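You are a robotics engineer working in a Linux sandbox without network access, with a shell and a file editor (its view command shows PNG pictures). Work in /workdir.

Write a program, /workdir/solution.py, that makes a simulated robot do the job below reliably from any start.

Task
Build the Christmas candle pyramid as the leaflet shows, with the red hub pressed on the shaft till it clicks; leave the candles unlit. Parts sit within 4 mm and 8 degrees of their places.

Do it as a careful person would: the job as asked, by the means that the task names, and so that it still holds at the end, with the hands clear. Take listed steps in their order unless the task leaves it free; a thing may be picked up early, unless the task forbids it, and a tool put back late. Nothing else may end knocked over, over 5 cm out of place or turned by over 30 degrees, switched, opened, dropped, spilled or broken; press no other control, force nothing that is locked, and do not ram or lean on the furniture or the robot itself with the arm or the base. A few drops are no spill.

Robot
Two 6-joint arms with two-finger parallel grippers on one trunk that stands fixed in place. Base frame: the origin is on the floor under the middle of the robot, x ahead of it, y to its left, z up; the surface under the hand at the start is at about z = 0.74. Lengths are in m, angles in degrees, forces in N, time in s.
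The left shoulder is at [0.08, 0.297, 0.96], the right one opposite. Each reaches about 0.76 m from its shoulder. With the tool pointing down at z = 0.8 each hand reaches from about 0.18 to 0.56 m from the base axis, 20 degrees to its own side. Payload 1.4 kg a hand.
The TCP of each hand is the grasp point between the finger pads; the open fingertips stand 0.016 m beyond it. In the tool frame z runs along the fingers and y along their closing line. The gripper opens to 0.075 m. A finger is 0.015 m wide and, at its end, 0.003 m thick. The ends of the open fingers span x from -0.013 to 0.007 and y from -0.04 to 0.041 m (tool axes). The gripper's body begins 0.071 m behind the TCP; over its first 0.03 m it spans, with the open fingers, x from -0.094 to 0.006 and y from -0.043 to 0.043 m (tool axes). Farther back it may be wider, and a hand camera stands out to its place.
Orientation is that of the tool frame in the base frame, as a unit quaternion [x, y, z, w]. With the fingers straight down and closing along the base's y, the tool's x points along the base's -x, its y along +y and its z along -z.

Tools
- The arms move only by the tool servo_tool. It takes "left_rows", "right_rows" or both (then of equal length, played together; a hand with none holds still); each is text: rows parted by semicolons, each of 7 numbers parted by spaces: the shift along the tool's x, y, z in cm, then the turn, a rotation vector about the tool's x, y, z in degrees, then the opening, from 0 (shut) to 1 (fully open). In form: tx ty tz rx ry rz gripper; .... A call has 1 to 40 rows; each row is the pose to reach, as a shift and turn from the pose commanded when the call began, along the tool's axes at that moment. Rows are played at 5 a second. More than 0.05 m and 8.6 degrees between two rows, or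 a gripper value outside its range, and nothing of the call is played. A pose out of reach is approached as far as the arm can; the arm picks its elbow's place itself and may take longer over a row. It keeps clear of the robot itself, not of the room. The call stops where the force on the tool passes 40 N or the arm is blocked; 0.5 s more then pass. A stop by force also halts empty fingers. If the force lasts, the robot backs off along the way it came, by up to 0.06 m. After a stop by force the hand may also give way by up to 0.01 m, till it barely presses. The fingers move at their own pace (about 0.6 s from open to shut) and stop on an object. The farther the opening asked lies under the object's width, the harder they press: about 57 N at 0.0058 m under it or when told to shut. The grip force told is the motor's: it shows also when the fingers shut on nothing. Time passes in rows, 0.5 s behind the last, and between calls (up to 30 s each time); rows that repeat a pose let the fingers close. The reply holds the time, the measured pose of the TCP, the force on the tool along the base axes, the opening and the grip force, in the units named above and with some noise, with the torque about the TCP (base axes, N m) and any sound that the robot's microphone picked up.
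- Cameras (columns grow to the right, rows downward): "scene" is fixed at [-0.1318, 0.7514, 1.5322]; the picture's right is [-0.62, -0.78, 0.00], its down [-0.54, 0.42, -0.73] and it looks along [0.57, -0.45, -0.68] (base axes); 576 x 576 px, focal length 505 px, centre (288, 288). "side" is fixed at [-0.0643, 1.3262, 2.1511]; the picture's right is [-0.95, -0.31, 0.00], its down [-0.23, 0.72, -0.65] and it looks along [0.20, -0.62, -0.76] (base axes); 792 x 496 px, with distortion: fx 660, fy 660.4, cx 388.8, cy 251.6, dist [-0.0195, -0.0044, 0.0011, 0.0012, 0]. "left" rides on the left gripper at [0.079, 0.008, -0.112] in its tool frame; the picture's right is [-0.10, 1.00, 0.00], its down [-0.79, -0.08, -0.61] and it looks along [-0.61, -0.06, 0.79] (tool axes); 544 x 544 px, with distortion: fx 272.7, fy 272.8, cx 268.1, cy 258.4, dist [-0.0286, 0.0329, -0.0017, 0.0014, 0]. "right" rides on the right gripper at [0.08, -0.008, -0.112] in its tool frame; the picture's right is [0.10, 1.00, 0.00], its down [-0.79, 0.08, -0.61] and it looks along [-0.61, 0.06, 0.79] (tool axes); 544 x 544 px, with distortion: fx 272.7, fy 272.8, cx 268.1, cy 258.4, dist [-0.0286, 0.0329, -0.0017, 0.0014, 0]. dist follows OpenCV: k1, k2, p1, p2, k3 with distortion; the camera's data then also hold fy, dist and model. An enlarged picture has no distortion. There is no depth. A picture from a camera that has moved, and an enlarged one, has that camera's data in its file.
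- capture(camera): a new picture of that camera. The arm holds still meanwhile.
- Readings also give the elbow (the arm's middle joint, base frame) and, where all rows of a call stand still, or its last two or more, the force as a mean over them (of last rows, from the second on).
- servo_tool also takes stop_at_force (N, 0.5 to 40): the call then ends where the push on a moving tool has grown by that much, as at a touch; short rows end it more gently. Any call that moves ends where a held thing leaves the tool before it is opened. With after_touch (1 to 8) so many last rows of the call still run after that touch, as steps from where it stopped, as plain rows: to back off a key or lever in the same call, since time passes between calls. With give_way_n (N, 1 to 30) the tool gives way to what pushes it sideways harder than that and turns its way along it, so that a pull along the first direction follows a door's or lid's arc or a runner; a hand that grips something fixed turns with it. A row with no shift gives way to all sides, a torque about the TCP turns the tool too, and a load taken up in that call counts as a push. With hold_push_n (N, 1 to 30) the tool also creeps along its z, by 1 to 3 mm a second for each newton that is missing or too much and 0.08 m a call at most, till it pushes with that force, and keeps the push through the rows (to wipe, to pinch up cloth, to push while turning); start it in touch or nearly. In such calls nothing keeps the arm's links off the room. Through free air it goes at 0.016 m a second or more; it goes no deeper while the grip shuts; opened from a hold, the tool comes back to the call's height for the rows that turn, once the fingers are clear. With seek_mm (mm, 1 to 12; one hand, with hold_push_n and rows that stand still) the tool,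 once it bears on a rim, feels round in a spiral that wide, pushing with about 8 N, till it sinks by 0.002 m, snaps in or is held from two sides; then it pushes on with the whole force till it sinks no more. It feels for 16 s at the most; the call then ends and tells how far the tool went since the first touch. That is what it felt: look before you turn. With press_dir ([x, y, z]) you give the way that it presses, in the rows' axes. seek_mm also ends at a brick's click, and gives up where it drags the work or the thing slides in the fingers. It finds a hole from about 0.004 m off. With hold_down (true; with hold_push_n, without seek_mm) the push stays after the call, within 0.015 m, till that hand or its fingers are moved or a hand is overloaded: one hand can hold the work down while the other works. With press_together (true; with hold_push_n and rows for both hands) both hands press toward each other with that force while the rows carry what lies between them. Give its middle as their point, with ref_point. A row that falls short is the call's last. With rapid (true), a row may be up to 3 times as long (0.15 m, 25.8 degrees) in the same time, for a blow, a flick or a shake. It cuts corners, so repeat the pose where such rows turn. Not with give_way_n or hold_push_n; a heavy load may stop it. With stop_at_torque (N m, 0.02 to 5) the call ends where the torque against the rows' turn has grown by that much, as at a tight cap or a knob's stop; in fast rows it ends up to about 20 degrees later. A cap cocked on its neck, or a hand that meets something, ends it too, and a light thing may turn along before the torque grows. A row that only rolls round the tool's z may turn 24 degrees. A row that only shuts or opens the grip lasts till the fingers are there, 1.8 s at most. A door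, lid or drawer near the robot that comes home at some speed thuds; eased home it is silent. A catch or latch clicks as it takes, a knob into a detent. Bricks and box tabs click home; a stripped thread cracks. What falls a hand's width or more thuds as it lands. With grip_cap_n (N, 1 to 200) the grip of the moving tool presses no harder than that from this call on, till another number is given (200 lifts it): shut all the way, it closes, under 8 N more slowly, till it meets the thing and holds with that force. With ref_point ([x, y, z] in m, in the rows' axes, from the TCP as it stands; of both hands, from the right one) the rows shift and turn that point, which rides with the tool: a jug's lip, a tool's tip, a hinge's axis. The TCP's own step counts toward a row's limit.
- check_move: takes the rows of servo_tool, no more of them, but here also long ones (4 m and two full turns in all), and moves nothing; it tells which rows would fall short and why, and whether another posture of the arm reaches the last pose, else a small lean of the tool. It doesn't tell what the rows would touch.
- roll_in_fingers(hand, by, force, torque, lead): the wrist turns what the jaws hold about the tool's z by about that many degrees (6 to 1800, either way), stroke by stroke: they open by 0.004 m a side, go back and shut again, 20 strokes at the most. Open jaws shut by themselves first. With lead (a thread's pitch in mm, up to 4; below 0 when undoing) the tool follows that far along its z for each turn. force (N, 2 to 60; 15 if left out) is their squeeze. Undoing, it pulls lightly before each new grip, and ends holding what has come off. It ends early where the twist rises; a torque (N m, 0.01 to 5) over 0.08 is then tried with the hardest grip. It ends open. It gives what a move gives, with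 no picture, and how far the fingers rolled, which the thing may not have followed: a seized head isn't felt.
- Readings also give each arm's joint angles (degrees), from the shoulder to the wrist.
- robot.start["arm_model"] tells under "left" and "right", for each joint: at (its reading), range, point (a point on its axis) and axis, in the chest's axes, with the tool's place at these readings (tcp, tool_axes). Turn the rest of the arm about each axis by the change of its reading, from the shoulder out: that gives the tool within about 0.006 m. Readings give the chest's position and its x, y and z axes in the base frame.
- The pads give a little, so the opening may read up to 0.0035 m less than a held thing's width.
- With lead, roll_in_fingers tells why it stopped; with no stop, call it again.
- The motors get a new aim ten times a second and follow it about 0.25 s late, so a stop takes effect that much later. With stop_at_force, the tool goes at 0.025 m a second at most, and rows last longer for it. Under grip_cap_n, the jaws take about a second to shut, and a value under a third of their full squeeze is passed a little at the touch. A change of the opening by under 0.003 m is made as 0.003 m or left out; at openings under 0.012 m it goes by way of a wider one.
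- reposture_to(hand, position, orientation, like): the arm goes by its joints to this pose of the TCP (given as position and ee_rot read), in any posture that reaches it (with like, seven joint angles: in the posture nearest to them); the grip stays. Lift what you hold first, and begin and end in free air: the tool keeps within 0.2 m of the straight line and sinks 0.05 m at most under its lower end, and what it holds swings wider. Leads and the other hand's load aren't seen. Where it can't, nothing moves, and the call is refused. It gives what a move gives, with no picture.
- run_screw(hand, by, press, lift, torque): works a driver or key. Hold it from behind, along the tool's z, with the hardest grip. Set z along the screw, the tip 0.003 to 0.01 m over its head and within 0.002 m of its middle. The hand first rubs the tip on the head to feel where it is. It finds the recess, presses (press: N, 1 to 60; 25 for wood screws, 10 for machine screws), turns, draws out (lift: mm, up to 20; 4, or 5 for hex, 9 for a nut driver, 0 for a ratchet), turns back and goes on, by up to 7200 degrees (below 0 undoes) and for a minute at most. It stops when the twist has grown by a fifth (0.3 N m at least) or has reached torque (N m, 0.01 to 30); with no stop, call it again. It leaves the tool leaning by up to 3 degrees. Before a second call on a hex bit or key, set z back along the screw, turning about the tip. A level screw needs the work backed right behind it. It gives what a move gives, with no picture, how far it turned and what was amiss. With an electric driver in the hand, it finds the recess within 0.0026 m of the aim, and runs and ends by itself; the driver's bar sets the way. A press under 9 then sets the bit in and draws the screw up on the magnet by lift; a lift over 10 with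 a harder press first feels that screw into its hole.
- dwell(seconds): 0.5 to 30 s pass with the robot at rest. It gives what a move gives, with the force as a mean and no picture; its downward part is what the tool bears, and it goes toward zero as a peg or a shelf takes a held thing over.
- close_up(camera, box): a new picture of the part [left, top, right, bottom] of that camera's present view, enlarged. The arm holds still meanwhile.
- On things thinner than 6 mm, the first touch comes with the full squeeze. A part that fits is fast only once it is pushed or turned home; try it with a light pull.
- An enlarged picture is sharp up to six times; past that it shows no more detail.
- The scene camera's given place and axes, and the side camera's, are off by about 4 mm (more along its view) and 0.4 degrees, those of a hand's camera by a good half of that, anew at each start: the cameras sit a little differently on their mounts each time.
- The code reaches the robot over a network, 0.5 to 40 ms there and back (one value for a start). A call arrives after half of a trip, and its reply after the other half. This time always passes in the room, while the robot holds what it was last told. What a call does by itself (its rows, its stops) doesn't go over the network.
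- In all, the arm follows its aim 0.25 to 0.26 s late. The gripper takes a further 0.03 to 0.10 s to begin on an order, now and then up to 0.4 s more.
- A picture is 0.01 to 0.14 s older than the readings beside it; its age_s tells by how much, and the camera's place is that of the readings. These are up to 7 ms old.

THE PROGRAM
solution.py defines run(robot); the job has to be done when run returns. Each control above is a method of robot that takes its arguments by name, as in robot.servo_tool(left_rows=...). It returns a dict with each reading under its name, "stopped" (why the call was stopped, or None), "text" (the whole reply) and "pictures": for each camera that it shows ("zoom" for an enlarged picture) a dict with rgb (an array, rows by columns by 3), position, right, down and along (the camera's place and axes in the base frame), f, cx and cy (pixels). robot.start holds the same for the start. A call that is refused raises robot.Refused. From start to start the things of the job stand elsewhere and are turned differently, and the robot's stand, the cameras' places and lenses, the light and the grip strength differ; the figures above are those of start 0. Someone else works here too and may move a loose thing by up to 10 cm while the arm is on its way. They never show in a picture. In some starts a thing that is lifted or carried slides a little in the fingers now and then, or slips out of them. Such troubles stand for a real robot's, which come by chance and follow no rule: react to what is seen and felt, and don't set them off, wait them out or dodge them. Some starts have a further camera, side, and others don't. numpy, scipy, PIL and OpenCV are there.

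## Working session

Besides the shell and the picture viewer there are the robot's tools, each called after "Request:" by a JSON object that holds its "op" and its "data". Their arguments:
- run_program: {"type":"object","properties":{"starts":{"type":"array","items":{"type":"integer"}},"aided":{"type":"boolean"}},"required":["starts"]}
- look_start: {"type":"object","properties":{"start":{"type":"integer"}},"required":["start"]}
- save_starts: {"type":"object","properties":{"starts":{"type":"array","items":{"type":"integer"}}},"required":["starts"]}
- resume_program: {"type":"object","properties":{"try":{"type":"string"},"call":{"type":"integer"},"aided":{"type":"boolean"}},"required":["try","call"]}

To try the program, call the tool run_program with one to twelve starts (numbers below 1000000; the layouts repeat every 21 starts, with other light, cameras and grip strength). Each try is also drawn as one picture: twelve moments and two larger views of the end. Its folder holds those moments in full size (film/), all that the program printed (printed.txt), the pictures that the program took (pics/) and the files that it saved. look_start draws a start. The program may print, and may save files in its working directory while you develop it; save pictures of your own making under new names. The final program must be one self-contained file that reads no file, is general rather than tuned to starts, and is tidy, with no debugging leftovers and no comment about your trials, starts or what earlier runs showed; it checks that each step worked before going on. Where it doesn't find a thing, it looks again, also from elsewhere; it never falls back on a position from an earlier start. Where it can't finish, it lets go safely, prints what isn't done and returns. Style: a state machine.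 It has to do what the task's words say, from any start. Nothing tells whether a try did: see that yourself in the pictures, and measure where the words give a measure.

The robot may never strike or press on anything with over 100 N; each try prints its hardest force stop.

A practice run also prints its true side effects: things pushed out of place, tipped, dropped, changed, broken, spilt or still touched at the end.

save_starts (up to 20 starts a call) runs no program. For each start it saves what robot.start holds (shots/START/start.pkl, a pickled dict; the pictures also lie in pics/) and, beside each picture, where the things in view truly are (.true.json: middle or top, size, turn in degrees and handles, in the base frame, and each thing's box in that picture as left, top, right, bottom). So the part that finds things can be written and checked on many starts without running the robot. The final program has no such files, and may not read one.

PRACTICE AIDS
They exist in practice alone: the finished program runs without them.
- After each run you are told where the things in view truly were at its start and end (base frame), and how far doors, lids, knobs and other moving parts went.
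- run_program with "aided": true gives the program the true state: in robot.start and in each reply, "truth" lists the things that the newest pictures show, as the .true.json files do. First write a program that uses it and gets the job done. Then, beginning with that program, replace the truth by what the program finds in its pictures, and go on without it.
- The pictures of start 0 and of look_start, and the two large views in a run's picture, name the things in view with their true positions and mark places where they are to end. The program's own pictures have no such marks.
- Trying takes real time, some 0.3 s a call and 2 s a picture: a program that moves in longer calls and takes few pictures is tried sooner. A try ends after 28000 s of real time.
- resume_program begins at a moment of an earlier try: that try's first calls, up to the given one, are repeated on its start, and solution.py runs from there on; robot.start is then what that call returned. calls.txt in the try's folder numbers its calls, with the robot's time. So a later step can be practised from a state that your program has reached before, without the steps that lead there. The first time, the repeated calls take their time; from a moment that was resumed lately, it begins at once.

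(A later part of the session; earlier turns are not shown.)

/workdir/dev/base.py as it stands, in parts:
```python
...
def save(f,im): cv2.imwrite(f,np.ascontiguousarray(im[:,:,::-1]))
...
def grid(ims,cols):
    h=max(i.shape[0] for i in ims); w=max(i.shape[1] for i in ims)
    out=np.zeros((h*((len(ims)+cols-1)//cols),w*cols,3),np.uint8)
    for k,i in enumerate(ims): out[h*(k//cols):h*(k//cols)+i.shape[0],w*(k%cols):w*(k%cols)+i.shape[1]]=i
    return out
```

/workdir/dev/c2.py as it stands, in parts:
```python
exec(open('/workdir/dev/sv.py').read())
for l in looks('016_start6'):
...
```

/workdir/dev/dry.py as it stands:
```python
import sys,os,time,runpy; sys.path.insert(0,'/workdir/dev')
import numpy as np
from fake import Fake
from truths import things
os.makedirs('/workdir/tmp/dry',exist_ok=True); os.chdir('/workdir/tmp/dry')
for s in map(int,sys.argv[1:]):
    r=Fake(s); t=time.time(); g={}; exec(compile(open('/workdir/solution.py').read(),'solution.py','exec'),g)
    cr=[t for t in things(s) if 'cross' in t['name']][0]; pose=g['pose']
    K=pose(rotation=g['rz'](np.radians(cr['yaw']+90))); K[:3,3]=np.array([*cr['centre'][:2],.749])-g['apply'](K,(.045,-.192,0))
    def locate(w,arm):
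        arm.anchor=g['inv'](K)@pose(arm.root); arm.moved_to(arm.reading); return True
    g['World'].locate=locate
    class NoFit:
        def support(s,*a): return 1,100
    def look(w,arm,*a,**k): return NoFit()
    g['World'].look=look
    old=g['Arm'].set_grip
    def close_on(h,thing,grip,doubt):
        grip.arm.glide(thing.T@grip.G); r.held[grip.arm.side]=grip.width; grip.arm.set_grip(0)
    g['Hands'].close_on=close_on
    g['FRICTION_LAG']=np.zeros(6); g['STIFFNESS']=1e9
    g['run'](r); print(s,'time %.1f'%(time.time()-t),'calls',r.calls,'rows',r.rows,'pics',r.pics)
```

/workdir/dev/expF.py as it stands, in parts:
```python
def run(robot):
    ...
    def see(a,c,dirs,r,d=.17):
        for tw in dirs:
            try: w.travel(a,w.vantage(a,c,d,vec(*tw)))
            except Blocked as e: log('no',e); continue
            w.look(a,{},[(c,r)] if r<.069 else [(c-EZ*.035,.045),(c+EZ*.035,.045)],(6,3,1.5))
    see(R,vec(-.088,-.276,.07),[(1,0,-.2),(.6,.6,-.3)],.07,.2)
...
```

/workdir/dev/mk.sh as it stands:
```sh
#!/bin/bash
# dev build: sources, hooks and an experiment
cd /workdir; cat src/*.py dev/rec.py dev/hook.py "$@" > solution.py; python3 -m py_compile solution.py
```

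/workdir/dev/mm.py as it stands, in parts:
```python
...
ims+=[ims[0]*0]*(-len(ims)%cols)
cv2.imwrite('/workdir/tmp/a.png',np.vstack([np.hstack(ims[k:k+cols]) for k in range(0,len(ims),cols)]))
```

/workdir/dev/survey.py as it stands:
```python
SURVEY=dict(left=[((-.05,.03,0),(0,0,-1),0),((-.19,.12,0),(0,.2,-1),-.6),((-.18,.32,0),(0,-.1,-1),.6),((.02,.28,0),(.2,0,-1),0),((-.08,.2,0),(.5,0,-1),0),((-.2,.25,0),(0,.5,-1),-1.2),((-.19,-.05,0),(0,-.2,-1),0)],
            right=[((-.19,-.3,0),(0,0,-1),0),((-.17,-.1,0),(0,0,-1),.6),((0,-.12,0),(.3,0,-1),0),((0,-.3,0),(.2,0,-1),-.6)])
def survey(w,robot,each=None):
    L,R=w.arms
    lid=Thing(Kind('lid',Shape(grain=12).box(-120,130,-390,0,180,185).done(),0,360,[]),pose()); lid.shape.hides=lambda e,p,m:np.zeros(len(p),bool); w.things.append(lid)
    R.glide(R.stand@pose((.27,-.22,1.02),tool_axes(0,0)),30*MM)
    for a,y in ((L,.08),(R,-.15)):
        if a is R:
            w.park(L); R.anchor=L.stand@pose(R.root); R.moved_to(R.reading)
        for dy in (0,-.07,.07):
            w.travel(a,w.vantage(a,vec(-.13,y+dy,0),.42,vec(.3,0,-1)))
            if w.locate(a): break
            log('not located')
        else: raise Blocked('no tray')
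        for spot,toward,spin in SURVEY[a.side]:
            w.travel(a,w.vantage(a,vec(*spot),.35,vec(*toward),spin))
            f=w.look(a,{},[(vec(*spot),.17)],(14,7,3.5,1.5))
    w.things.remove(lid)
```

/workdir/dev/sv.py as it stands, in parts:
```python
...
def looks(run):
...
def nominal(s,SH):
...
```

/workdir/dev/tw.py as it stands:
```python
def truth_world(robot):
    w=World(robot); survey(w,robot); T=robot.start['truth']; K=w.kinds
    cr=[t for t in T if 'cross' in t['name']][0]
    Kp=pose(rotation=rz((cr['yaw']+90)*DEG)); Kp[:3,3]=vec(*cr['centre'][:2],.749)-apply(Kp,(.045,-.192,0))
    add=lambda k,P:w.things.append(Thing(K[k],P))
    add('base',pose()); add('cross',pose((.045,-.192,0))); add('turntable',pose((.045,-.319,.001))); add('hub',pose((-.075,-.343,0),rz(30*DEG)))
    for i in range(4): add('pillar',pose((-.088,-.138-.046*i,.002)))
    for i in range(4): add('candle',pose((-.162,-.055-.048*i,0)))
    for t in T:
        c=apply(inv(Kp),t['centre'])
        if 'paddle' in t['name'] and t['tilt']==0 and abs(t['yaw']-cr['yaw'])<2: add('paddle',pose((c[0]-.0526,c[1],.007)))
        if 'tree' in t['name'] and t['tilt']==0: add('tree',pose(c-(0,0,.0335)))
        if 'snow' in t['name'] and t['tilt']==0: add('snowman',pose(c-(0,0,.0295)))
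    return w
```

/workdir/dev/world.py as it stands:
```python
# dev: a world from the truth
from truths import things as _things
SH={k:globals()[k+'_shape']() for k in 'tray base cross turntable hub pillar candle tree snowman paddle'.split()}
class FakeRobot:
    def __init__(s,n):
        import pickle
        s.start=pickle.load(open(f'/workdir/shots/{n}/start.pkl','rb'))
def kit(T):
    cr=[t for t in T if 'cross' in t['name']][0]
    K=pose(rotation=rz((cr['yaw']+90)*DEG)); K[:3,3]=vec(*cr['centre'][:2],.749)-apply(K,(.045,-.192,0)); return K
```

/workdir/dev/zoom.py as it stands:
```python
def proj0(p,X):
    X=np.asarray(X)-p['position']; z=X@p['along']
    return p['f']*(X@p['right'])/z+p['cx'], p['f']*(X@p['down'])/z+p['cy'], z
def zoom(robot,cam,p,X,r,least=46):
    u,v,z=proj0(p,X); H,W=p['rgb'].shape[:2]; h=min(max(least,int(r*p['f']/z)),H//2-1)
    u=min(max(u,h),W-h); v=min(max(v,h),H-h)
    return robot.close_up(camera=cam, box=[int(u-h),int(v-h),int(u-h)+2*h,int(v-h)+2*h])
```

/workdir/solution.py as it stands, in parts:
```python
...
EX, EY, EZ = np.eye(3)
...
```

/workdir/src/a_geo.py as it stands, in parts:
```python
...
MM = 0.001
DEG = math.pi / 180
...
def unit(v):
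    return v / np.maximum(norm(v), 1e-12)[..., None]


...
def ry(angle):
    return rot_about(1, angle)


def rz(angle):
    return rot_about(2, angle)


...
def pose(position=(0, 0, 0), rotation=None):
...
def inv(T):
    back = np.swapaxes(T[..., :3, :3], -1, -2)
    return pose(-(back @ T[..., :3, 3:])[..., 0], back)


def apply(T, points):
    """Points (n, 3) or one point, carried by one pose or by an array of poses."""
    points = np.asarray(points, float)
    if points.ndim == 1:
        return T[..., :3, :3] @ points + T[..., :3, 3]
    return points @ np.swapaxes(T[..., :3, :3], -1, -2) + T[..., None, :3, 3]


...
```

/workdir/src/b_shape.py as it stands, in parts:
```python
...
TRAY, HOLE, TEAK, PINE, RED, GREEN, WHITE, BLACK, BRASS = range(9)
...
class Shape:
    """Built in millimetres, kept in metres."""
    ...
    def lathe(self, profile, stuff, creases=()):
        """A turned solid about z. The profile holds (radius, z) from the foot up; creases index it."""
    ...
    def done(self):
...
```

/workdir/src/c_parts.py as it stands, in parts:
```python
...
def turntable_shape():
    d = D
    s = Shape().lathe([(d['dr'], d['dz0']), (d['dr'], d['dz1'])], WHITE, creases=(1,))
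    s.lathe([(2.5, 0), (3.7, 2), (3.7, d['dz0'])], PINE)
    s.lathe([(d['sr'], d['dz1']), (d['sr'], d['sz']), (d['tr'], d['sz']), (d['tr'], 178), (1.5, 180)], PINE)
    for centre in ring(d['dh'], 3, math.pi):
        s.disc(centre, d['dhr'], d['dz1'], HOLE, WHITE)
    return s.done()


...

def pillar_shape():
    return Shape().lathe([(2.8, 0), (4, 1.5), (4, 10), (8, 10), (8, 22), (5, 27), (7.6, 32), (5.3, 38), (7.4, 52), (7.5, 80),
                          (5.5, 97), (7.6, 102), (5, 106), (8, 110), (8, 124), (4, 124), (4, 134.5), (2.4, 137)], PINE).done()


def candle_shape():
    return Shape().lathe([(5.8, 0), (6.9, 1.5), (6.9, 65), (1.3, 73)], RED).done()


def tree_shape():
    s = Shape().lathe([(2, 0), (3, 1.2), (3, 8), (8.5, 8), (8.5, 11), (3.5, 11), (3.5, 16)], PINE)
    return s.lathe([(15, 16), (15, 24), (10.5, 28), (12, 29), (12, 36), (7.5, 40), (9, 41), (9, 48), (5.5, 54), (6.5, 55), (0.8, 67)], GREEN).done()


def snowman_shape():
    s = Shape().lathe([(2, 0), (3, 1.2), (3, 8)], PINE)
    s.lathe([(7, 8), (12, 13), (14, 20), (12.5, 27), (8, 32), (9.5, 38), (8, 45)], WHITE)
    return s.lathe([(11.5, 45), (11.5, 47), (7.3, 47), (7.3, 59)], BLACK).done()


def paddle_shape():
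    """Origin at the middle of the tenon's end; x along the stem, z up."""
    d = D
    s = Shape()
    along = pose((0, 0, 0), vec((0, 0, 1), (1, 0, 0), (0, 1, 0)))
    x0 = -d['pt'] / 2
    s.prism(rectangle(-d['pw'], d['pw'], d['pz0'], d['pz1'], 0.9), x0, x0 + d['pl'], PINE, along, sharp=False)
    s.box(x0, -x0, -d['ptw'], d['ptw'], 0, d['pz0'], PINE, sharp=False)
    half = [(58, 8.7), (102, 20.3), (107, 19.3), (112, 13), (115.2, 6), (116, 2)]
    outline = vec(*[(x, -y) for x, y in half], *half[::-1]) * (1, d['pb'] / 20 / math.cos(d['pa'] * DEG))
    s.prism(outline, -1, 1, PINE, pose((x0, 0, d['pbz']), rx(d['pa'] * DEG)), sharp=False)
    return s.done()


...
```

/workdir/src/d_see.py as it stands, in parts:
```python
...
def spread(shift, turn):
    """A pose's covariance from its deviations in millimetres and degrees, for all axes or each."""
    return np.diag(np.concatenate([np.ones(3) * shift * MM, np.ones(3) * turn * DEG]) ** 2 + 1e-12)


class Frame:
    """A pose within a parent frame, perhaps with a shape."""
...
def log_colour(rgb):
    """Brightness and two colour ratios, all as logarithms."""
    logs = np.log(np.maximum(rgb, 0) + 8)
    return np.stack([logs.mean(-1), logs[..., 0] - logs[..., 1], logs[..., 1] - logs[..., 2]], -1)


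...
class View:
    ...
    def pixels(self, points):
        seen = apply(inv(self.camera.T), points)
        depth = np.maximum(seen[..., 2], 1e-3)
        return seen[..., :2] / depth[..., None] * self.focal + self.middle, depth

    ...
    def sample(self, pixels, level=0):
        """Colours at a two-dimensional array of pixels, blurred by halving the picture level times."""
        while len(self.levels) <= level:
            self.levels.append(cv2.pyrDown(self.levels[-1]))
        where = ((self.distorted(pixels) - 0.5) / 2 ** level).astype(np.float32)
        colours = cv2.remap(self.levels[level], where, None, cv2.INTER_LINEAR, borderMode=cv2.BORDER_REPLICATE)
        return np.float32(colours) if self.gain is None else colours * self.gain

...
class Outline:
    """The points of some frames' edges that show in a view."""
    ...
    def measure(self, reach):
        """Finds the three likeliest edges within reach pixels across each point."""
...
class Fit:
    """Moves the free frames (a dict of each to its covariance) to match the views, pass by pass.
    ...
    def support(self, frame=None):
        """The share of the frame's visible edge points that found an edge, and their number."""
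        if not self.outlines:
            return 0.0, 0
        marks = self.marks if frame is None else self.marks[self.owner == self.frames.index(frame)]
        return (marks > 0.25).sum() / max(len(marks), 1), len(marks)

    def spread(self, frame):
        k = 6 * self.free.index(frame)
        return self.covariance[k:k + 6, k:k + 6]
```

Request:
{"op": "run_program", "data": {"starts": [10,20], "aided": true}}

```text
start 10: the program crashed; ended at 44 s after 40 calls; force stops 0; side effects: none; picture: runs/018_start10/film.png
truly, at the start (base frame, m): eight-sided pyramid base middle [0.52, 0.06, 0.758], turned -90.0 degrees; white turntable middle [0.565, -0.259, 0.84], turned -90.0 degrees; wooden snowman middle [0.313, 0.107, 0.778], turned 145.0 degrees; wooden fir tree middle [0.427, 0.183, 0.761], turned -142.0 degrees; wooden fir tree middle [0.3, 0.057, 0.773], turned -11.0 degrees; turned pillar middle [0.432, -0.078, 0.819], turned -90.0 degrees; turned pillar middle [0.432, -0.124, 0.819], turned -90.0 degrees; turned pillar middle [0.432, -0.17, 0.819], turned -90.0 degrees; turned pillar middle [0.432, -0.216, 0.819], turned -90.0 degrees; top cross middle [0.565, -0.132, 0.761], turned -90.0 degrees; fan paddle middle [0.433, 0.38, 0.771], turned -90.0 degrees; fan paddle middle [0.433, 0.305, 0.771], turned -90.0 degrees; fan paddle middle [0.288, 0.325, 0.752], turned -58.0 degrees; fan paddle middle [0.605, 0.386, 0.756], turned 47.0 degrees; fan paddle middle [0.616, 0.233, 0.756], turned 175.0 degrees; fan paddle middle [0.497, 0.204, 0.762], turned -89.0 degrees
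truly, at the end (base frame, m): eight-sided pyramid base middle [0.52, 0.06, 0.758], turned -90.0 degrees; white turntable middle [0.565, -0.259, 0.84], turned -90.0 degrees; wooden snowman middle [0.313, 0.107, 0.778], turned 145.0 degrees; wooden fir tree middle [0.427, 0.183, 0.761], turned -142.0 degrees; wooden fir tree middle [0.3, 0.057, 0.773], turned -11.0 degrees; turned pillar middle [0.432, -0.078, 0.819], turned -90.0 degrees; turned pillar middle [0.432, -0.124, 0.819], turned -90.0 degrees; turned pillar middle [0.432, -0.17, 0.819], turned -90.0 degrees; turned pillar middle [0.432, -0.216, 0.819], turned -90.0 degrees; top cross middle [0.565, -0.132, 0.761], turned -90.0 degrees; fan paddle middle [0.433, 0.38, 0.771], turned -90.0 degrees; fan paddle middle [0.433, 0.305, 0.771], turned -90.0 degrees; fan paddle middle [0.288, 0.325, 0.752], turned -58.0 degrees; fan paddle middle [0.605, 0.386, 0.756], turned 47.0 degrees; fan paddle middle [0.616, 0.233, 0.756], turned 175.0 degrees; fan paddle middle [0.497, 0.204, 0.762], turned -89.0 degrees
Traceback (most recent call last):
  File "solution.py", line 1763, in run
    see(R,vec(-.088,-.276,.07),[(1,0,-.2),(.6,.6,-.3)],.07,.2)
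    ~~~^^^^^^^^^^^^^^^^^^^^^^^^^^^^^^^^^^^^^^^^^^^^^^^^^^^^^^^
  File "solution.py", line 1762, in see
    w.look(a,{},[(p,r) for p in ([c] if r<.05 else [c-EZ*.035,c+EZ*.035]) for r in [min(r,.045) if r!=.0499 else .065]],(6,3,1.5))
                                                                                                   ^
UnboundLocalError: cannot access local variable 'r' where it is not associated with a value

start 20: the program crashed; ended at 46 s after 40 calls; force stops 0; side effects: none; picture: runs/018_start20/film.png
truly, at the start (base frame, m): eight-sided pyramid base middle [0.573, 0.155, 0.758], turned -91.0 degrees; white turntable middle [0.612, -0.164, 0.84], turned -91.0 degrees; wooden snowman middle [0.462, 0.282, 0.761], turned -77.0 degrees; wooden fir tree middle [0.377, 0.285, 0.782], turned -80.0 degrees; wooden fir tree middle [0.372, 0.069, 0.782], turned -95.0 degrees; turned pillar middle [0.482, 0.019, 0.819], turned -91.0 degrees; turned pillar middle [0.482, -0.027, 0.819], turned -91.0 degrees; turned pillar middle [0.481, -0.073, 0.819], turned -91.0 degrees; turned pillar middle [0.48, -0.119, 0.819], turned -91.0 degrees; top cross middle [0.614, -0.037, 0.761], turned -91.0 degrees; fan paddle middle [0.491, 0.477, 0.771], turned -91.0 degrees; fan paddle middle [0.489, 0.402, 0.771], turned -91.0 degrees; fan paddle middle [0.488, 0.327, 0.771], turned -91.0 degrees; fan paddle middle [0.627, 0.474, 0.771], turned -91.0 degrees; fan paddle middle [0.37, 0.449, 0.753], turned 151.0 degrees; fan paddle middle [0.624, 0.324, 0.771], turned -91.0 degrees
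truly, at the end (base frame, m): eight-sided pyramid base middle [0.573, 0.155, 0.758], turned -91.0 degrees; white turntable middle [0.612, -0.164, 0.84], turned -91.0 degrees; wooden snowman middle [0.462, 0.282, 0.761], turned -77.0 degrees; wooden fir tree middle [0.372, 0.069, 0.782], turned -95.0 degrees; turned pillar middle [0.482, 0.019, 0.819], turned -91.0 degrees; turned pillar middle [0.482, -0.027, 0.819], turned -91.0 degrees; turned pillar middle [0.481, -0.073, 0.819], turned -91.0 degrees; turned pillar middle [0.48, -0.119, 0.819], turned -91.0 degrees; top cross middle [0.614, -0.037, 0.761], turned -91.0 degrees; fan paddle middle [0.491, 0.477, 0.771], turned -91.0 degrees; fan paddle middle [0.489, 0.402, 0.771], turned -91.0 degrees; fan paddle middle [0.488, 0.327, 0.771], turned -91.0 degrees; fan paddle middle [0.627, 0.474, 0.771], turned -91.0 degrees; fan paddle middle [0.37, 0.449, 0.753], turned 151.0 degrees; fan paddle middle [0.624, 0.324, 0.771], turned -91.0 degrees; small red candle middle [0.41, 0.103, 0.786], turned -91.0 degrees
Traceback (most recent call last):
  File "solution.py", line 1763, in run
    see(R,vec(-.088,-.276,.07),[(1,0,-.2),(.6,.6,-.3)],.07,.2)
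    ~~~^^^^^^^^^^^^^^^^^^^^^^^^^^^^^^^^^^^^^^^^^^^^^^^^^^^^^^^
  File "solution.py", line 1762, in see
    w.look(a,{},[(p,r) for p in ([c] if r<.05 else [c-EZ*.035,c+EZ*.035]) for r in [min(r,.045) if r!=.0499 else .065]],(6,3,1.5))
                                                                                                   ^
UnboundLocalError: cannot access local variable 'r' where it is not associated with a value
```

```bash
cd /workdir; python3 - <<'E'
s=open('dev/expF.py').read()
s=s.replace("[(p,r) for p in ([c] if r<.05 else [c-EZ*.035,c+EZ*.035]) for r in [min(r,.045) if r!=.0499 else .065]]","[(c,r)] if r<.069 else [(c-EZ*.035,.045),(c+EZ*.035,.045)]").replace('.0499','.065')
open('dev/expF.py','w').write(s)
E
export OMP_NUM_THREADS=1 OPENBLAS_NUM_THREADS=1; dev/mk.sh dev/zoom.py dev/survey.py dev/tw.py dev/expF.py; python3 dev/dry.py 10 20 2>&1 | tail -12; grep -c '^no' tmp/dry/dev.txt; wc -l solution.py
```

```text
10 time 2.5 calls 34 rows 398 pics 0
20 time 2.2 calls 30 rows 371 pics 0
0
1775 solution.py
```

Request:
{"op": "run_program", "data": {"starts": [10,20], "aided": true}}

```text
start 10: the program ran to its end; ended at 107 s after 96 calls; force stops 0; side effects: none; picture: runs/019_start10/film.png
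truly, at the start (base frame, m): eight-sided pyramid base middle [0.52, 0.06, 0.758], turned -90.0 degrees; white turntable middle [0.565, -0.259, 0.84], turned -90.0 degrees; wooden snowman middle [0.313, 0.107, 0.778], turned 145.0 degrees; wooden fir tree middle [0.427, 0.183, 0.761], turned -142.0 degrees; wooden fir tree middle [0.3, 0.057, 0.773], turned -11.0 degrees; turned pillar middle [0.432, -0.078, 0.819], turned -90.0 degrees; turned pillar middle [0.432, -0.124, 0.819], turned -90.0 degrees; turned pillar middle [0.432, -0.17, 0.819], turned -90.0 degrees; turned pillar middle [0.432, -0.216, 0.819], turned -90.0 degrees; top cross middle [0.565, -0.132, 0.761], turned -90.0 degrees; fan paddle middle [0.433, 0.38, 0.771], turned -90.0 degrees; fan paddle middle [0.433, 0.305, 0.771], turned -90.0 degrees; fan paddle middle [0.288, 0.325, 0.752], turned -58.0 degrees; fan paddle middle [0.605, 0.386, 0.756], turned 47.0 degrees; fan paddle middle [0.616, 0.233, 0.756], turned 175.0 degrees; fan paddle middle [0.497, 0.204, 0.762], turned -89.0 degrees
truly, at the end (base frame, m): eight-sided pyramid base middle [0.52, 0.06, 0.758], turned -90.0 degrees; white turntable middle [0.565, -0.259, 0.84], turned -90.0 degrees; wooden snowman middle [0.313, 0.107, 0.778], turned 145.0 degrees; wooden fir tree middle [0.427, 0.183, 0.761], turned -142.0 degrees; wooden fir tree middle [0.3, 0.057, 0.773], turned -11.0 degrees; turned pillar middle [0.432, -0.078, 0.819], turned -90.0 degrees; turned pillar middle [0.432, -0.124, 0.819], turned -90.0 degrees; turned pillar middle [0.432, -0.17, 0.819], turned -90.0 degrees; turned pillar middle [0.432, -0.216, 0.819], turned -90.0 degrees; top cross middle [0.565, -0.132, 0.761], turned -90.0 degrees; fan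 paddle middle [0.433, 0.38, 0.771], turned -90.0 degrees; fan paddle middle [0.433, 0.305, 0.771], turned -90.0 degrees; fan paddle middle [0.288, 0.325, 0.752], turned -58.0 degrees; fan paddle middle [0.605, 0.386, 0.756], turned 47.0 degrees; fan paddle middle [0.616, 0.233, 0.756], turned 175.0 degrees; fan paddle middle [0.497, 0.204, 0.762], turned -89.0 degrees

start 20: the program ran to its end; ended at 92 s after 84 calls; force stops 0; side effects: none; picture: runs/019_start20/film.png
truly, at the start (base frame, m): eight-sided pyramid base middle [0.573, 0.155, 0.758], turned -91.0 degrees; white turntable middle [0.612, -0.164, 0.84], turned -91.0 degrees; wooden snowman middle [0.462, 0.282, 0.761], turned -77.0 degrees; wooden fir tree middle [0.377, 0.285, 0.782], turned -80.0 degrees; wooden fir tree middle [0.372, 0.069, 0.782], turned -95.0 degrees; turned pillar middle [0.482, 0.019, 0.819], turned -91.0 degrees; turned pillar middle [0.482, -0.027, 0.819], turned -91.0 degrees; turned pillar middle [0.481, -0.073, 0.819], turned -91.0 degrees; turned pillar middle [0.48, -0.119, 0.819], turned -91.0 degrees; top cross middle [0.614, -0.037, 0.761], turned -91.0 degrees; fan paddle middle [0.491, 0.477, 0.771], turned -91.0 degrees; fan paddle middle [0.489, 0.402, 0.771], turned -91.0 degrees; fan paddle middle [0.488, 0.327, 0.771], turned -91.0 degrees; fan paddle middle [0.627, 0.474, 0.771], turned -91.0 degrees; fan paddle middle [0.37, 0.449, 0.753], turned 151.0 degrees; fan paddle middle [0.624, 0.324, 0.771], turned -91.0 degrees
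truly, at the end (base frame, m): eight-sided pyramid base middle [0.573, 0.155, 0.758], turned -91.0 degrees; white turntable middle [0.612, -0.164, 0.84], turned -91.0 degrees; wooden snowman middle [0.462, 0.282, 0.761], turned -77.0 degrees; wooden fir tree middle [0.372, 0.069, 0.782], turned -95.0 degrees; turned pillar middle [0.482, 0.019, 0.819], turned -91.0 degrees; turned pillar middle [0.482, -0.027, 0.819], turned -91.0 degrees; turned pillar middle [0.481, -0.073, 0.819], turned -91.0 degrees; turned pillar middle [0.48, -0.119, 0.819], turned -91.0 degrees; top cross middle [0.614, -0.037, 0.761], turned -91.0 degrees; fan paddle middle [0.491, 0.477, 0.771], turned -91.0 degrees; fan paddle middle [0.489, 0.402, 0.771], turned -91.0 degrees; fan paddle middle [0.488, 0.327, 0.771], turned -91.0 degrees; fan paddle middle [0.627, 0.474, 0.771], turned -91.0 degrees; fan paddle middle [0.37, 0.449, 0.753], turned 151.0 degrees; fan paddle middle [0.624, 0.324, 0.771], turned -91.0 degrees; small red candle middle [0.41, 0.103, 0.786], turned -91.0 degrees
```

```bash
cd /workdir; rm -f tmp/a.png; for s in 10 20; do grep look runs/019_start$s/dev.txt | awk '{printf "%s:%s ",$2,$5}'; echo; done; python3 - <<'E'
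exec(open('/workdir/dev/sv.py').read())
A={l.id:l for l in looks('019_start10')}; B={l.id:l for l in looks('019_start20')}
ims=[]
for n,L,ids in(('a',A,range(14,27)),('b',B,range(21,25))):
    for i in ids:
        for v in L[i].views[1:]:
            im=cv2.resize(v.rgb,(320,320),interpolation=cv2.INTER_AREA); cv2.putText(im,f'{n}{i}',(4,20),0,.7,(255,255,0),2); ims.append(im)
save('tmp/a.png',grid(ims,5))
E
```

```text
1:0.64/419 2:0.74/871 3:0.64/744 4:0.79/599 5:0.82/887 6:0.73/847 7:0.72/889 8:0.77/707 9:0.58/382 10:0.79/611 11:0.76/811 12:0.73/674 13:0.74/557 14:0.78/253 15:0.65/475 16:0.75/503 17:0.93/172 18:0.88/172 19:0.92/53 20:0.00/12 21:0.79/439 22:0.76/396 23:0.76/274 24:0.80/389 25:0.80/273 26:0.47/210 27:0.60/275 28:0.69/483 29:0.81/468 30:0.68/582 31:0.78/511 
1:0.52/396 2:0.68/849 3:0.60/751 4:0.64/816 5:0.68/900 6:0.70/834 7:0.64/885 8:0.75/726 9:0.54/421 10:0.78/578 11:0.62/826 12:0.63/795 13:0.79/555 14:0.77/264 15:0.65/442 16:0.74/428 17:0.58/103 18:0.81/161 19:0.85/81 20:0.00/0 21:0.83/305 22:0.85/388 23:0.70/487 24:0.57/345 25:0.60/291 26:0.67/496 27:0.72/538 
```

View /workdir/tmp/a.png

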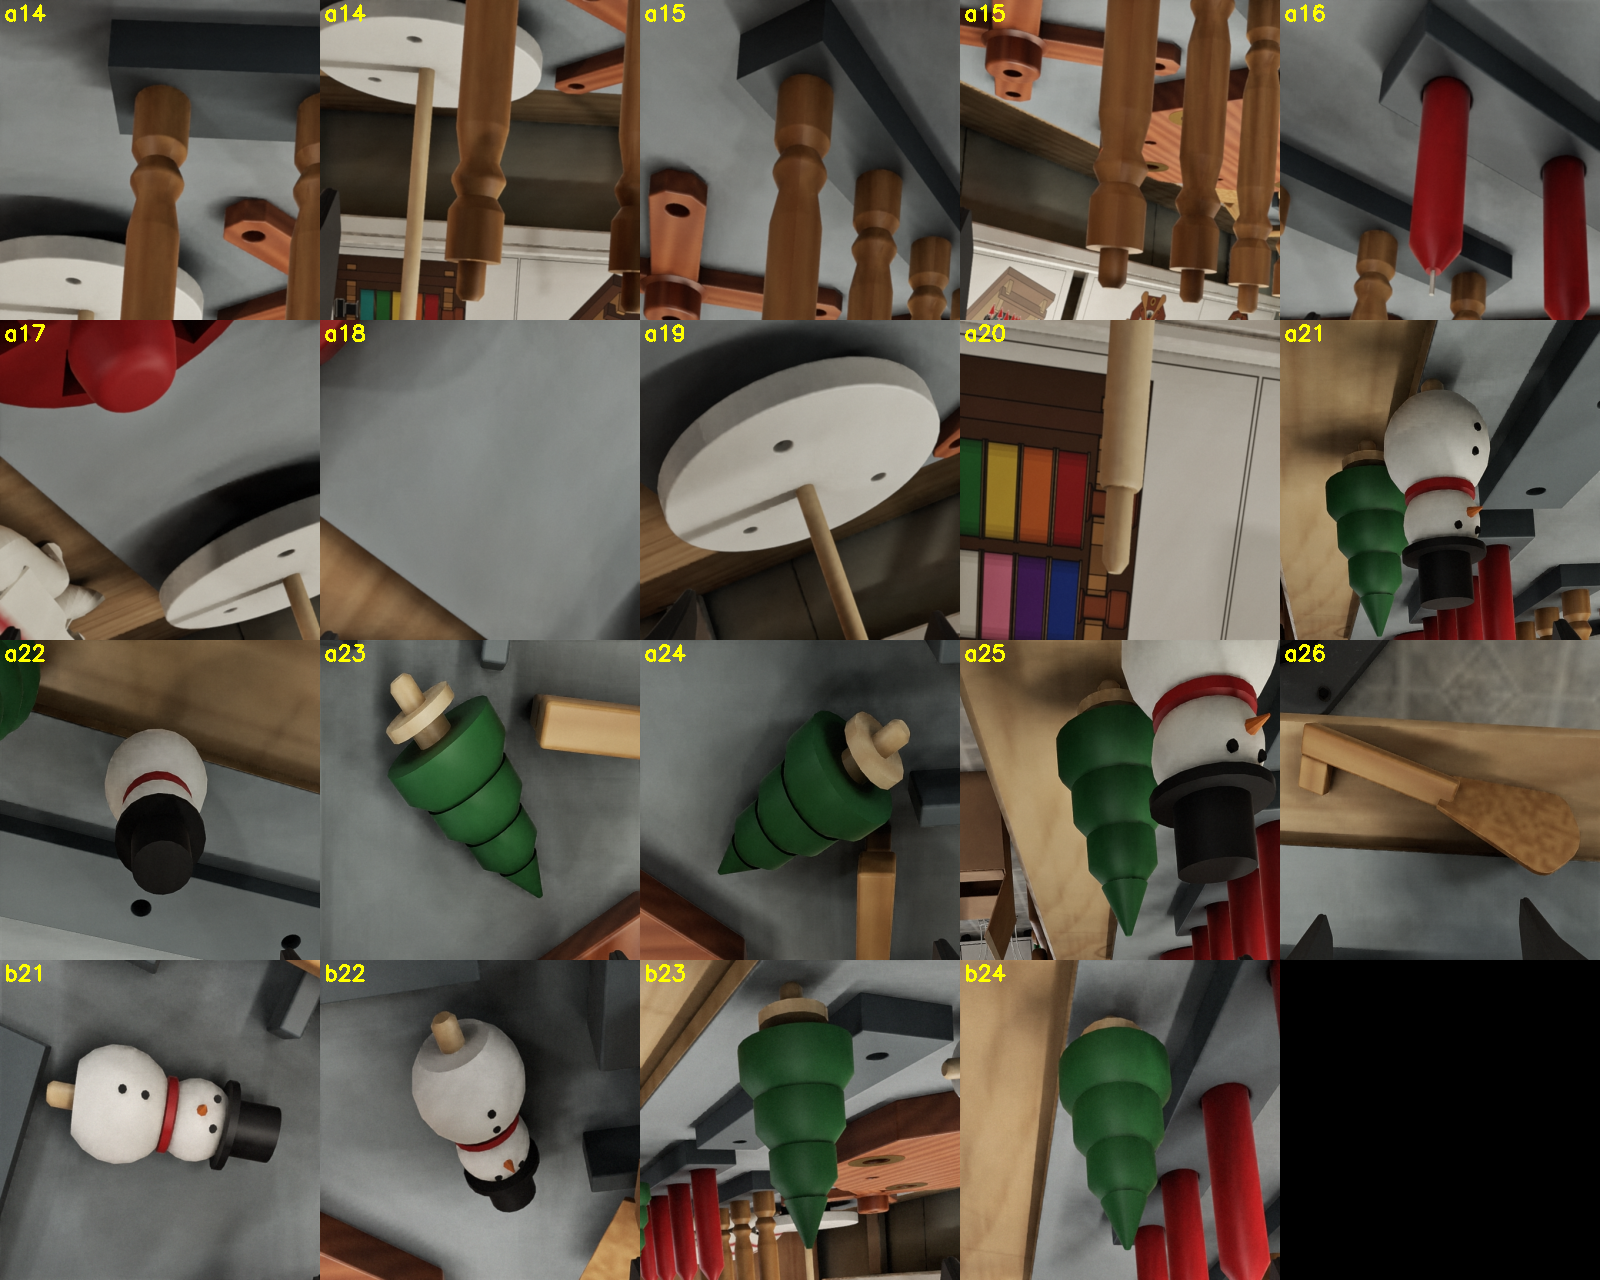

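```bash
cd /workdir; rm -f tmp/a.png; export OMP_NUM_THREADS=1 OPENBLAS_NUM_THREADS=1; cat > dev/c3.py <<'E'
exec(open('/workdir/dev/sv.py').read())
A={l.id:l for l in looks('019_start10')}; B={l.id:l for l in looks('019_start20')}
def lying(s,name,H):
    T=_things(s); K=kit(T); t=[t for t in T if name in t['name'] and t['tilt']][0]; return apply(inv(K),t['centre']),t
def best(kind,Ls,c,H,tilt):
    res=[]
    for yaw in np.arange(0,360,15)*DEG:
        Rm=rz(yaw)@ry(tilt*DEG); f=Frame(pose(c-Rm[:,2]*H/2,Rm),None,SH[kind]); V=[l.views[1] for l in Ls]
        fit=Fit(V,[f],[f],{f:spread(2,6)},(5,3,2)); res.append((fit.support()[0],f))
    return max(res,key=lambda r:r[0])
def axial(v,T,z0,z1,r=18,k=10):
    eye=apply(inv(T),v.camera.T[:3,3]); side=unit(np.cross(EZ,eye))
    zz,rr=np.meshgrid(np.arange(z0*k,z1*k)/k,np.arange(-r*k,r*k)/k)
    im=np.uint8(np.clip(255*(v.sample(v.pixels(apply(T,(rr[...,None]*side+zz[...,None]*EZ).reshape(-1,3)*MM))[0].reshape(*rr.shape,2))/255)**.7,0,255))
    for z in range(z0,z1):
        if z%5==0: im[::4,(z-z0)*k]=(0,255,255); cv2.putText(im,str(z),((z-z0)*k+2,12),0,.4,(255,255,0))
    for x in range(-15,16,5): im[(x+r)*k,::4]=(0,255,255)
    return im
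s,tree=best('tree',[A[23],A[24]],lying(10,'tree',0)[0],.067,103); print(s,tree.T)
s,snow=best('snowman',[B[21],B[22]],lying(20,'snow',0)[0],.059,94); print(s,snow.T)
pickle.dump((tree.T,snow.T),open('tmp/lying.pkl','wb'))
P=pose((-.088,-.276,.002))
ims=[axial(A[23].views[1],tree.T,-5,72),axial(B[21].views[1],snow.T,-5,72),axial(A[14].views[1],P,0,77),axial(A[14].views[2],P,65,142),axial(A[16].views[1],pose((-.162,-.199,0)),0,77),axial(A[20].views[1],pose((.045,-.319,.001)),125,202)]
save('tmp/a.png',grid(ims,2))
E
python3 dev/c3.py
```

```text
0.696236559139785 [[-0.2   0.73  0.65 -0.12]
 [ 0.13  0.68 -0.72  0.15]
 [-0.97 -0.07 -0.23  0.02]
 [ 0.    0.    0.    1.  ]]
0.37662337662337664 [[-0.03 -0.22  0.97 -0.14]
 [-0.01  0.98  0.22  0.12]
 [-1.   -0.   -0.03  0.01]
 [ 0.    0.    0.    1.  ]]
```

View /workdir/tmp/a.png

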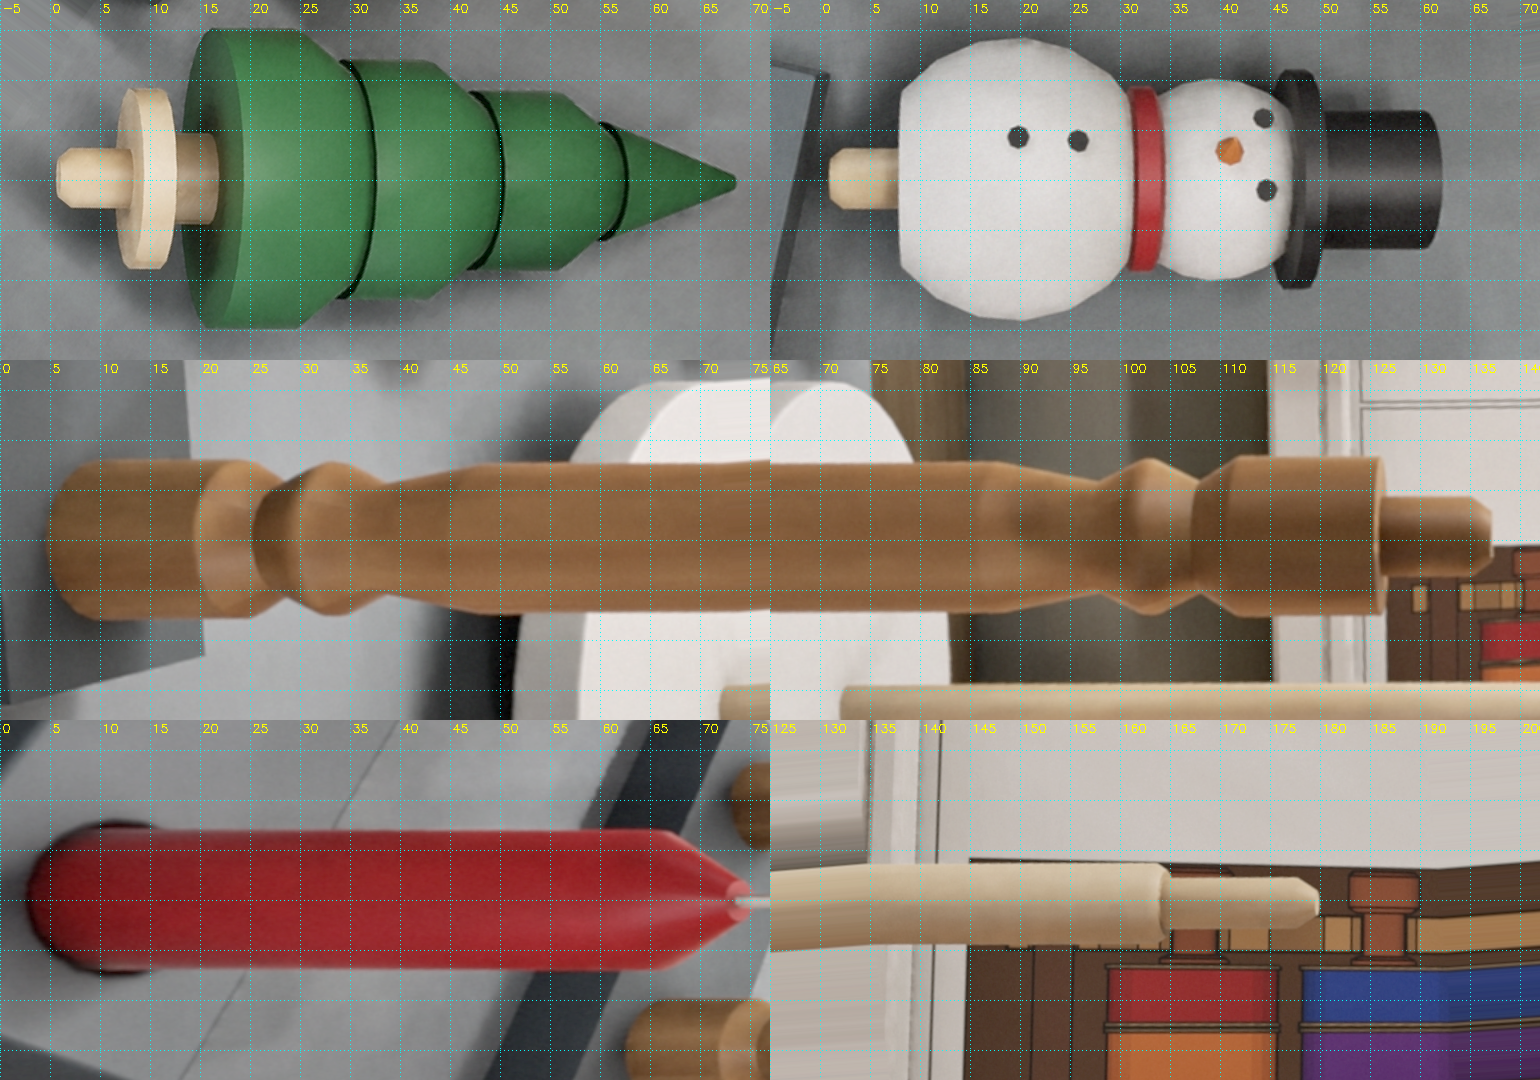

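```bash
cd /workdir; rm -f tmp/a.png; export OMP_NUM_THREADS=1 OPENBLAS_NUM_THREADS=1; python3 - <<'E'
s=open('src/c_parts.py').read()
a=s.index('def pillar_shape'); b=s.index('def paddle_shape')
s=s[:a]+'''def pillar_shape():
    half = [(8, 10), (8, 24.3), (5.6, 28.5), (7.6, 33.3), (5.6, 38.5), (7.5, 48.5)]
    return Shape().lathe([(2.6, 0), (4, 1.8), (4, 10)] + half + [(r, 136 - z) for r, z in half[::-1]]
                         + [(4, 126), (4, 135), (2.5, 137)], PINE).done()


def candle_shape():
    return Shape().lathe([(5.8, 0), (7, 1.5), (7, 66), (1.3, 74)], RED).done()


def tree_shape():
    s = Shape().lathe([(1.8, 0), (3, 1.2), (3, 7), (9, 7), (9, 10), (4.5, 10), (4.5, 15)], PINE)
    return s.lathe([(15, 15), (15, 23.6), (10.5, 28), (12, 28), (12, 36.7), (7.7, 41), (9, 41), (9, 49.7), (5, 54),
                    (6, 54), (0.7, 67)], GREEN).done()


def snowman_shape():
    """It faces along x."""
    s = Shape().lathe([(1.8, 0), (3, 1.2), (3, 7)], PINE)
    s.lathe([(8.6, 7), (11.9, 10.8), (13.7, 15), (14, 19.2), (13.2, 23.5), (11, 27.7), (8.6, 30.2)], WHITE)
    s.lathe([(9.2, 30.2), (9.2, 32.6)], RED).lathe([(8, 32.6), (9.5, 35.4), (10, 38.4), (9.4, 41.7), (7.6, 45)], WHITE)
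    return s.lathe([(11, 45), (11, 47.4), (7, 47.4), (7, 59)], BLACK).done()


'''+s[b:]
s=s.replace("[(d['sr'], d['dz1']), (d['sr'], d['sz']), (d['tr'], d['sz']), (d['tr'], 178), (1.5, 180)]","[(4, d['dz1']), (4, 163), (3, 164), (2.5, 164), (2.5, 177.6), (1.3, 180)]")
open('src/c_parts.py','w').write(s)
E
cat > dev/c4.py <<'E'
exec(open('/workdir/dev/sv.py').read())
ims=[]
for s in (0,10,15,13,19,20):
    Ls=looks(f'017_start{s}')
    for i in (3,6):
        v=Ls[i].views[-1]; L=log_colour(cv2.GaussianBlur(v.rgb,(0,0),1.5)*v.gain)
        sat=L[...,1]+L[...,2]+.22*(L[...,0]-5)
        ims.append(cv2.resize(cv2.applyColorMap(np.uint8(np.clip((sat-.3)/.6,0,1)*255),cv2.COLORMAP_TURBO)[...,::-1],(360,360)))
save('tmp/a.png',grid(ims,4))
E
python3 dev/c4.py
```

```text
(no output)
```

View /workdir/tmp/a.png

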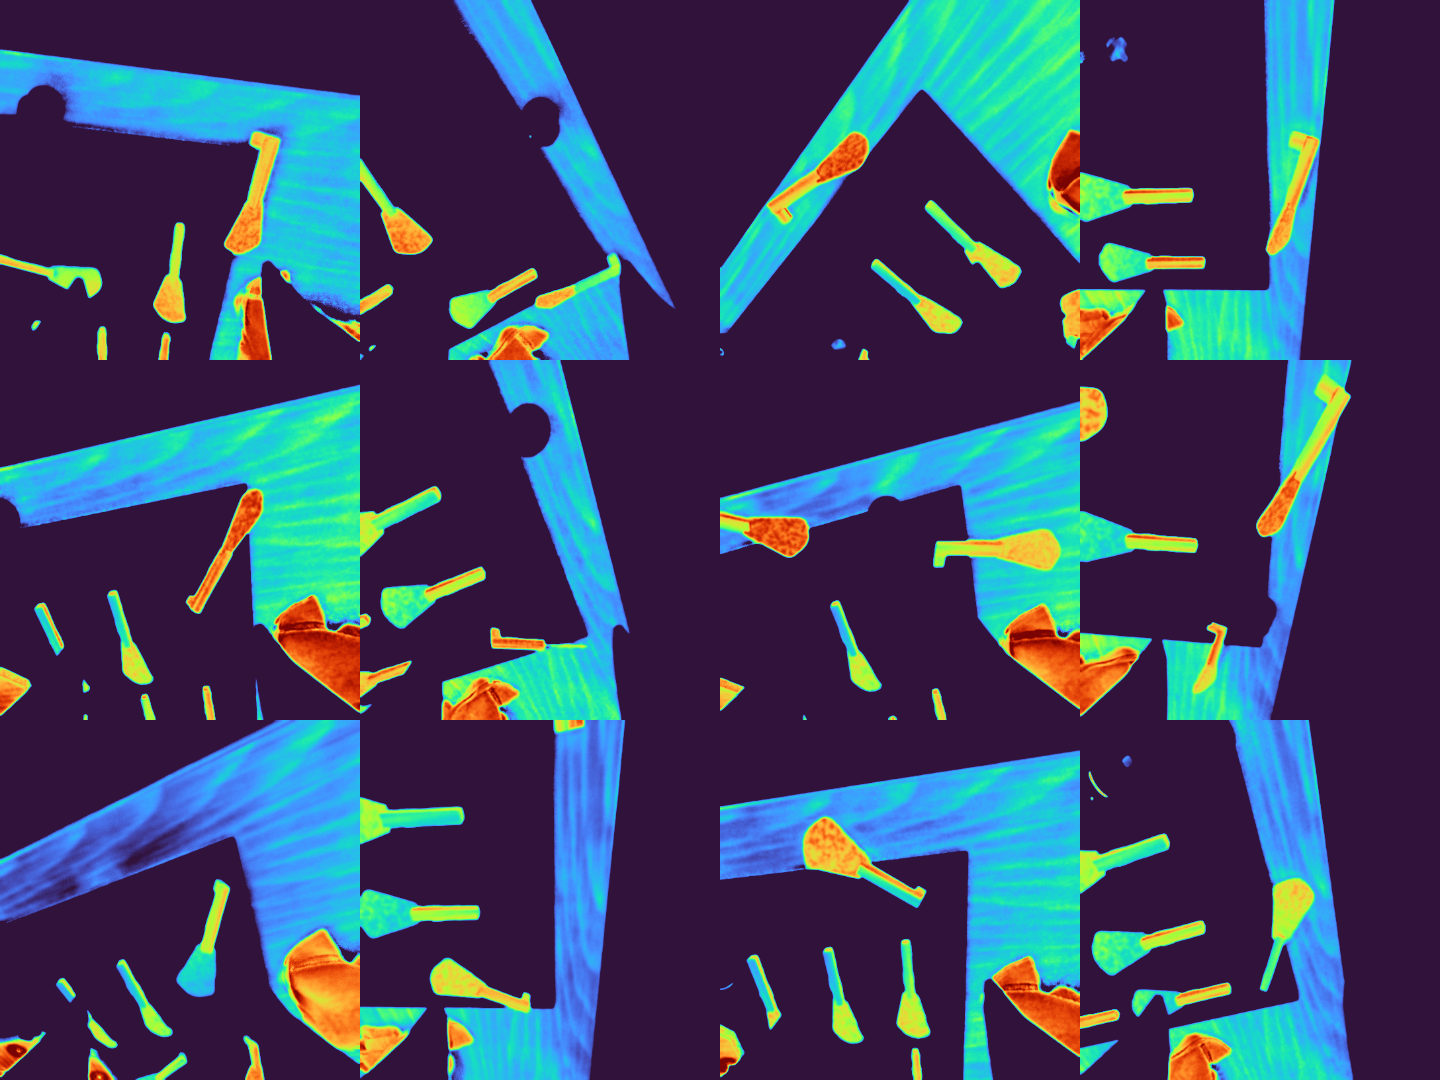

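```bash
cd /workdir; export OMP_NUM_THREADS=1 OPENBLAS_NUM_THREADS=1; cat > dev/c1.py <<'E'
exec(open('/workdir/dev/sv.py').read())
tray=Frame(pose(),None,SH['tray']); data=collections.defaultdict(list)
for s in (0,1,7,10,11,13,15,16,19,20):
    Ls=looks(f'017_start{s}'); F=nominal(s,SH)
    for l in Ls:
        v=l.views[-1]; g=v.gain; v.gain=None; o=Outline(v,[tray]+F,[tray]+F+l.solids); o.measure(4); v.gain=g
        good=(o.score[:,0]>.4)&(np.abs(o.offset[:,0])<2)
        for sign,stuff in((-1,o.own),(1,o.other)):
            c=log_colour(v.sample((o.pixel+o.normal*(o.offset[:,:1]+sign*3))[None])[0]); c=np.column_stack([c[:,0],c[:,1]+c[:,2],c[:,1]-c[:,2]])
            for i in np.flatnonzero(good&(stuff>=0)): data[getattr(o.frames[o.owner[i]],'name','tray'),int(stuff[i])].append(c[i])
N='TRAY HOLE TEAK PINE RED GREEN WHITE BLACK BRASS'.split()
for k,v in sorted(data.items(),key=lambda kv:kv[0][1]):
    v=np.array(v); print('%-10s%-6s'%(k[0],N[k[1]]),len(v),*np.percentile(v,(3,15,50,85,97),axis=0).T)
E
python3 dev/c1.py
```

```text
tray      TRAY   41970 [2.99 3.45 4.46 4.88 5.1 ] [-0.2  -0.14 -0.06 -0.02  0.54] [-0.12 -0.06 -0.02  0.01  0.05]
tray      HOLE   1841 [2.09 2.24 2.62 3.62 4.38] [-0.25 -0.16 -0.08  0.1   0.94] [-0.28 -0.17 -0.05  0.08  0.23]
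base      HOLE   2979 [2.31 2.48 2.79 3.76 4.64] [0.41 0.67 1.09 1.42 1.68] [-0.31  0.13  0.38  0.6   0.83]
cross     HOLE   699 [2.38 2.58 2.98 3.91 4.47] [0.08 0.54 0.98 1.33 1.64] [-0.    0.13  0.31  0.49  0.72]
turntable HOLE   188 [3.24 3.42 3.71 5.2  5.32] [0.03 0.05 0.13 0.2  0.31] [-0.17 -0.1  -0.04  0.01  0.02]
hub       HOLE   407 [2.15 2.29 2.61 3.03 4.01] [0.11 0.36 1.11 1.57 1.92] [0.11 0.3  1.03 1.54 1.86]
base      TEAK   18143 [3.31 3.68 4.69 4.96 5.14] [0.36 0.5  0.75 0.92 1.03] [0.03 0.09 0.15 0.25 0.33]
cross     TEAK   6517 [3.13 3.62 4.55 4.78 4.92] [0.06 0.68 0.89 1.03 1.17] [0.02 0.1  0.16 0.25 0.36]
turntable PINE   928 [4.39 4.64 4.96 5.16 5.25] [0.26 0.32 0.44 0.57 0.63] [-0.13 -0.11 -0.08 -0.06 -0.03]
pillar    PINE   8800 [3.62 4.03 4.35 4.74 5.08] [0.45 0.7  0.83 0.94 1.02] [-0.19 -0.14 -0.09 -0.03  0.03]
paddle    PINE   8674 [3.84 4.43 4.93 5.09 5.18] [0.43 0.52 0.65 0.83 0.95] [-0.21 -0.18 -0.14 -0.09 -0.06]
tree      PINE   45 [3.13 3.34 3.57 3.8  4.03] [-0.17 -0.13 -0.05  0.25  0.35] [-1.35 -1.29 -1.18 -0.94 -0.15]
snowman   PINE   8 [3.84 3.99 4.47 4.74 5.09] [0.02 0.02 0.05 0.09 0.29] [-0.07 -0.04 -0.01 -0.    0.01]
hub       RED    1251 [3.21 3.59 4.18 4.45 4.8 ] [-0.    0.96  1.19  1.37  1.62] [-0.    0.9   1.13  1.33  1.54]
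candle    RED    3760 [3.37 3.63 3.93 4.26 4.52] [0.7  1.09 1.36 1.51 1.62] [0.73 1.1  1.43 1.6  1.73]
snowman   RED    296 [3.37 3.92 4.79 5.05 5.17] [0.03 0.06 0.13 0.27 0.6 ] [-0.03  0.02  0.07  0.18  0.45]
tree      GREEN  3393 [3.18 3.48 3.8  4.11 4.25] [-0.19 -0.15 -0.09 -0.02  0.06] [-1.42 -1.33 -1.22 -1.05 -0.91]
turntable WHITE  2786 [4.53 4.79 5.23 5.37 5.43] [0.01 0.04 0.06 0.09 0.16] [-0.03 -0.01  0.    0.02  0.03]
snowman   WHITE  919 [3.43 4.38 5.01 5.28 5.4 ] [0.   0.02 0.05 0.11 0.24] [-0.04 -0.01  0.01  0.03  0.1 ]
snowman   BLACK  950 [2.94 3.37 3.97 4.36 4.52] [0.01 0.04 0.06 0.09 0.14] [-0.07 -0.02  0.02  0.05  0.09]
base      BRASS  5469 [4.2  4.59 4.94 5.43 5.6 ] [-0.01  0.28  0.93  1.13  1.24] [-0.6  -0.57 -0.5  -0.15  0.03]
```

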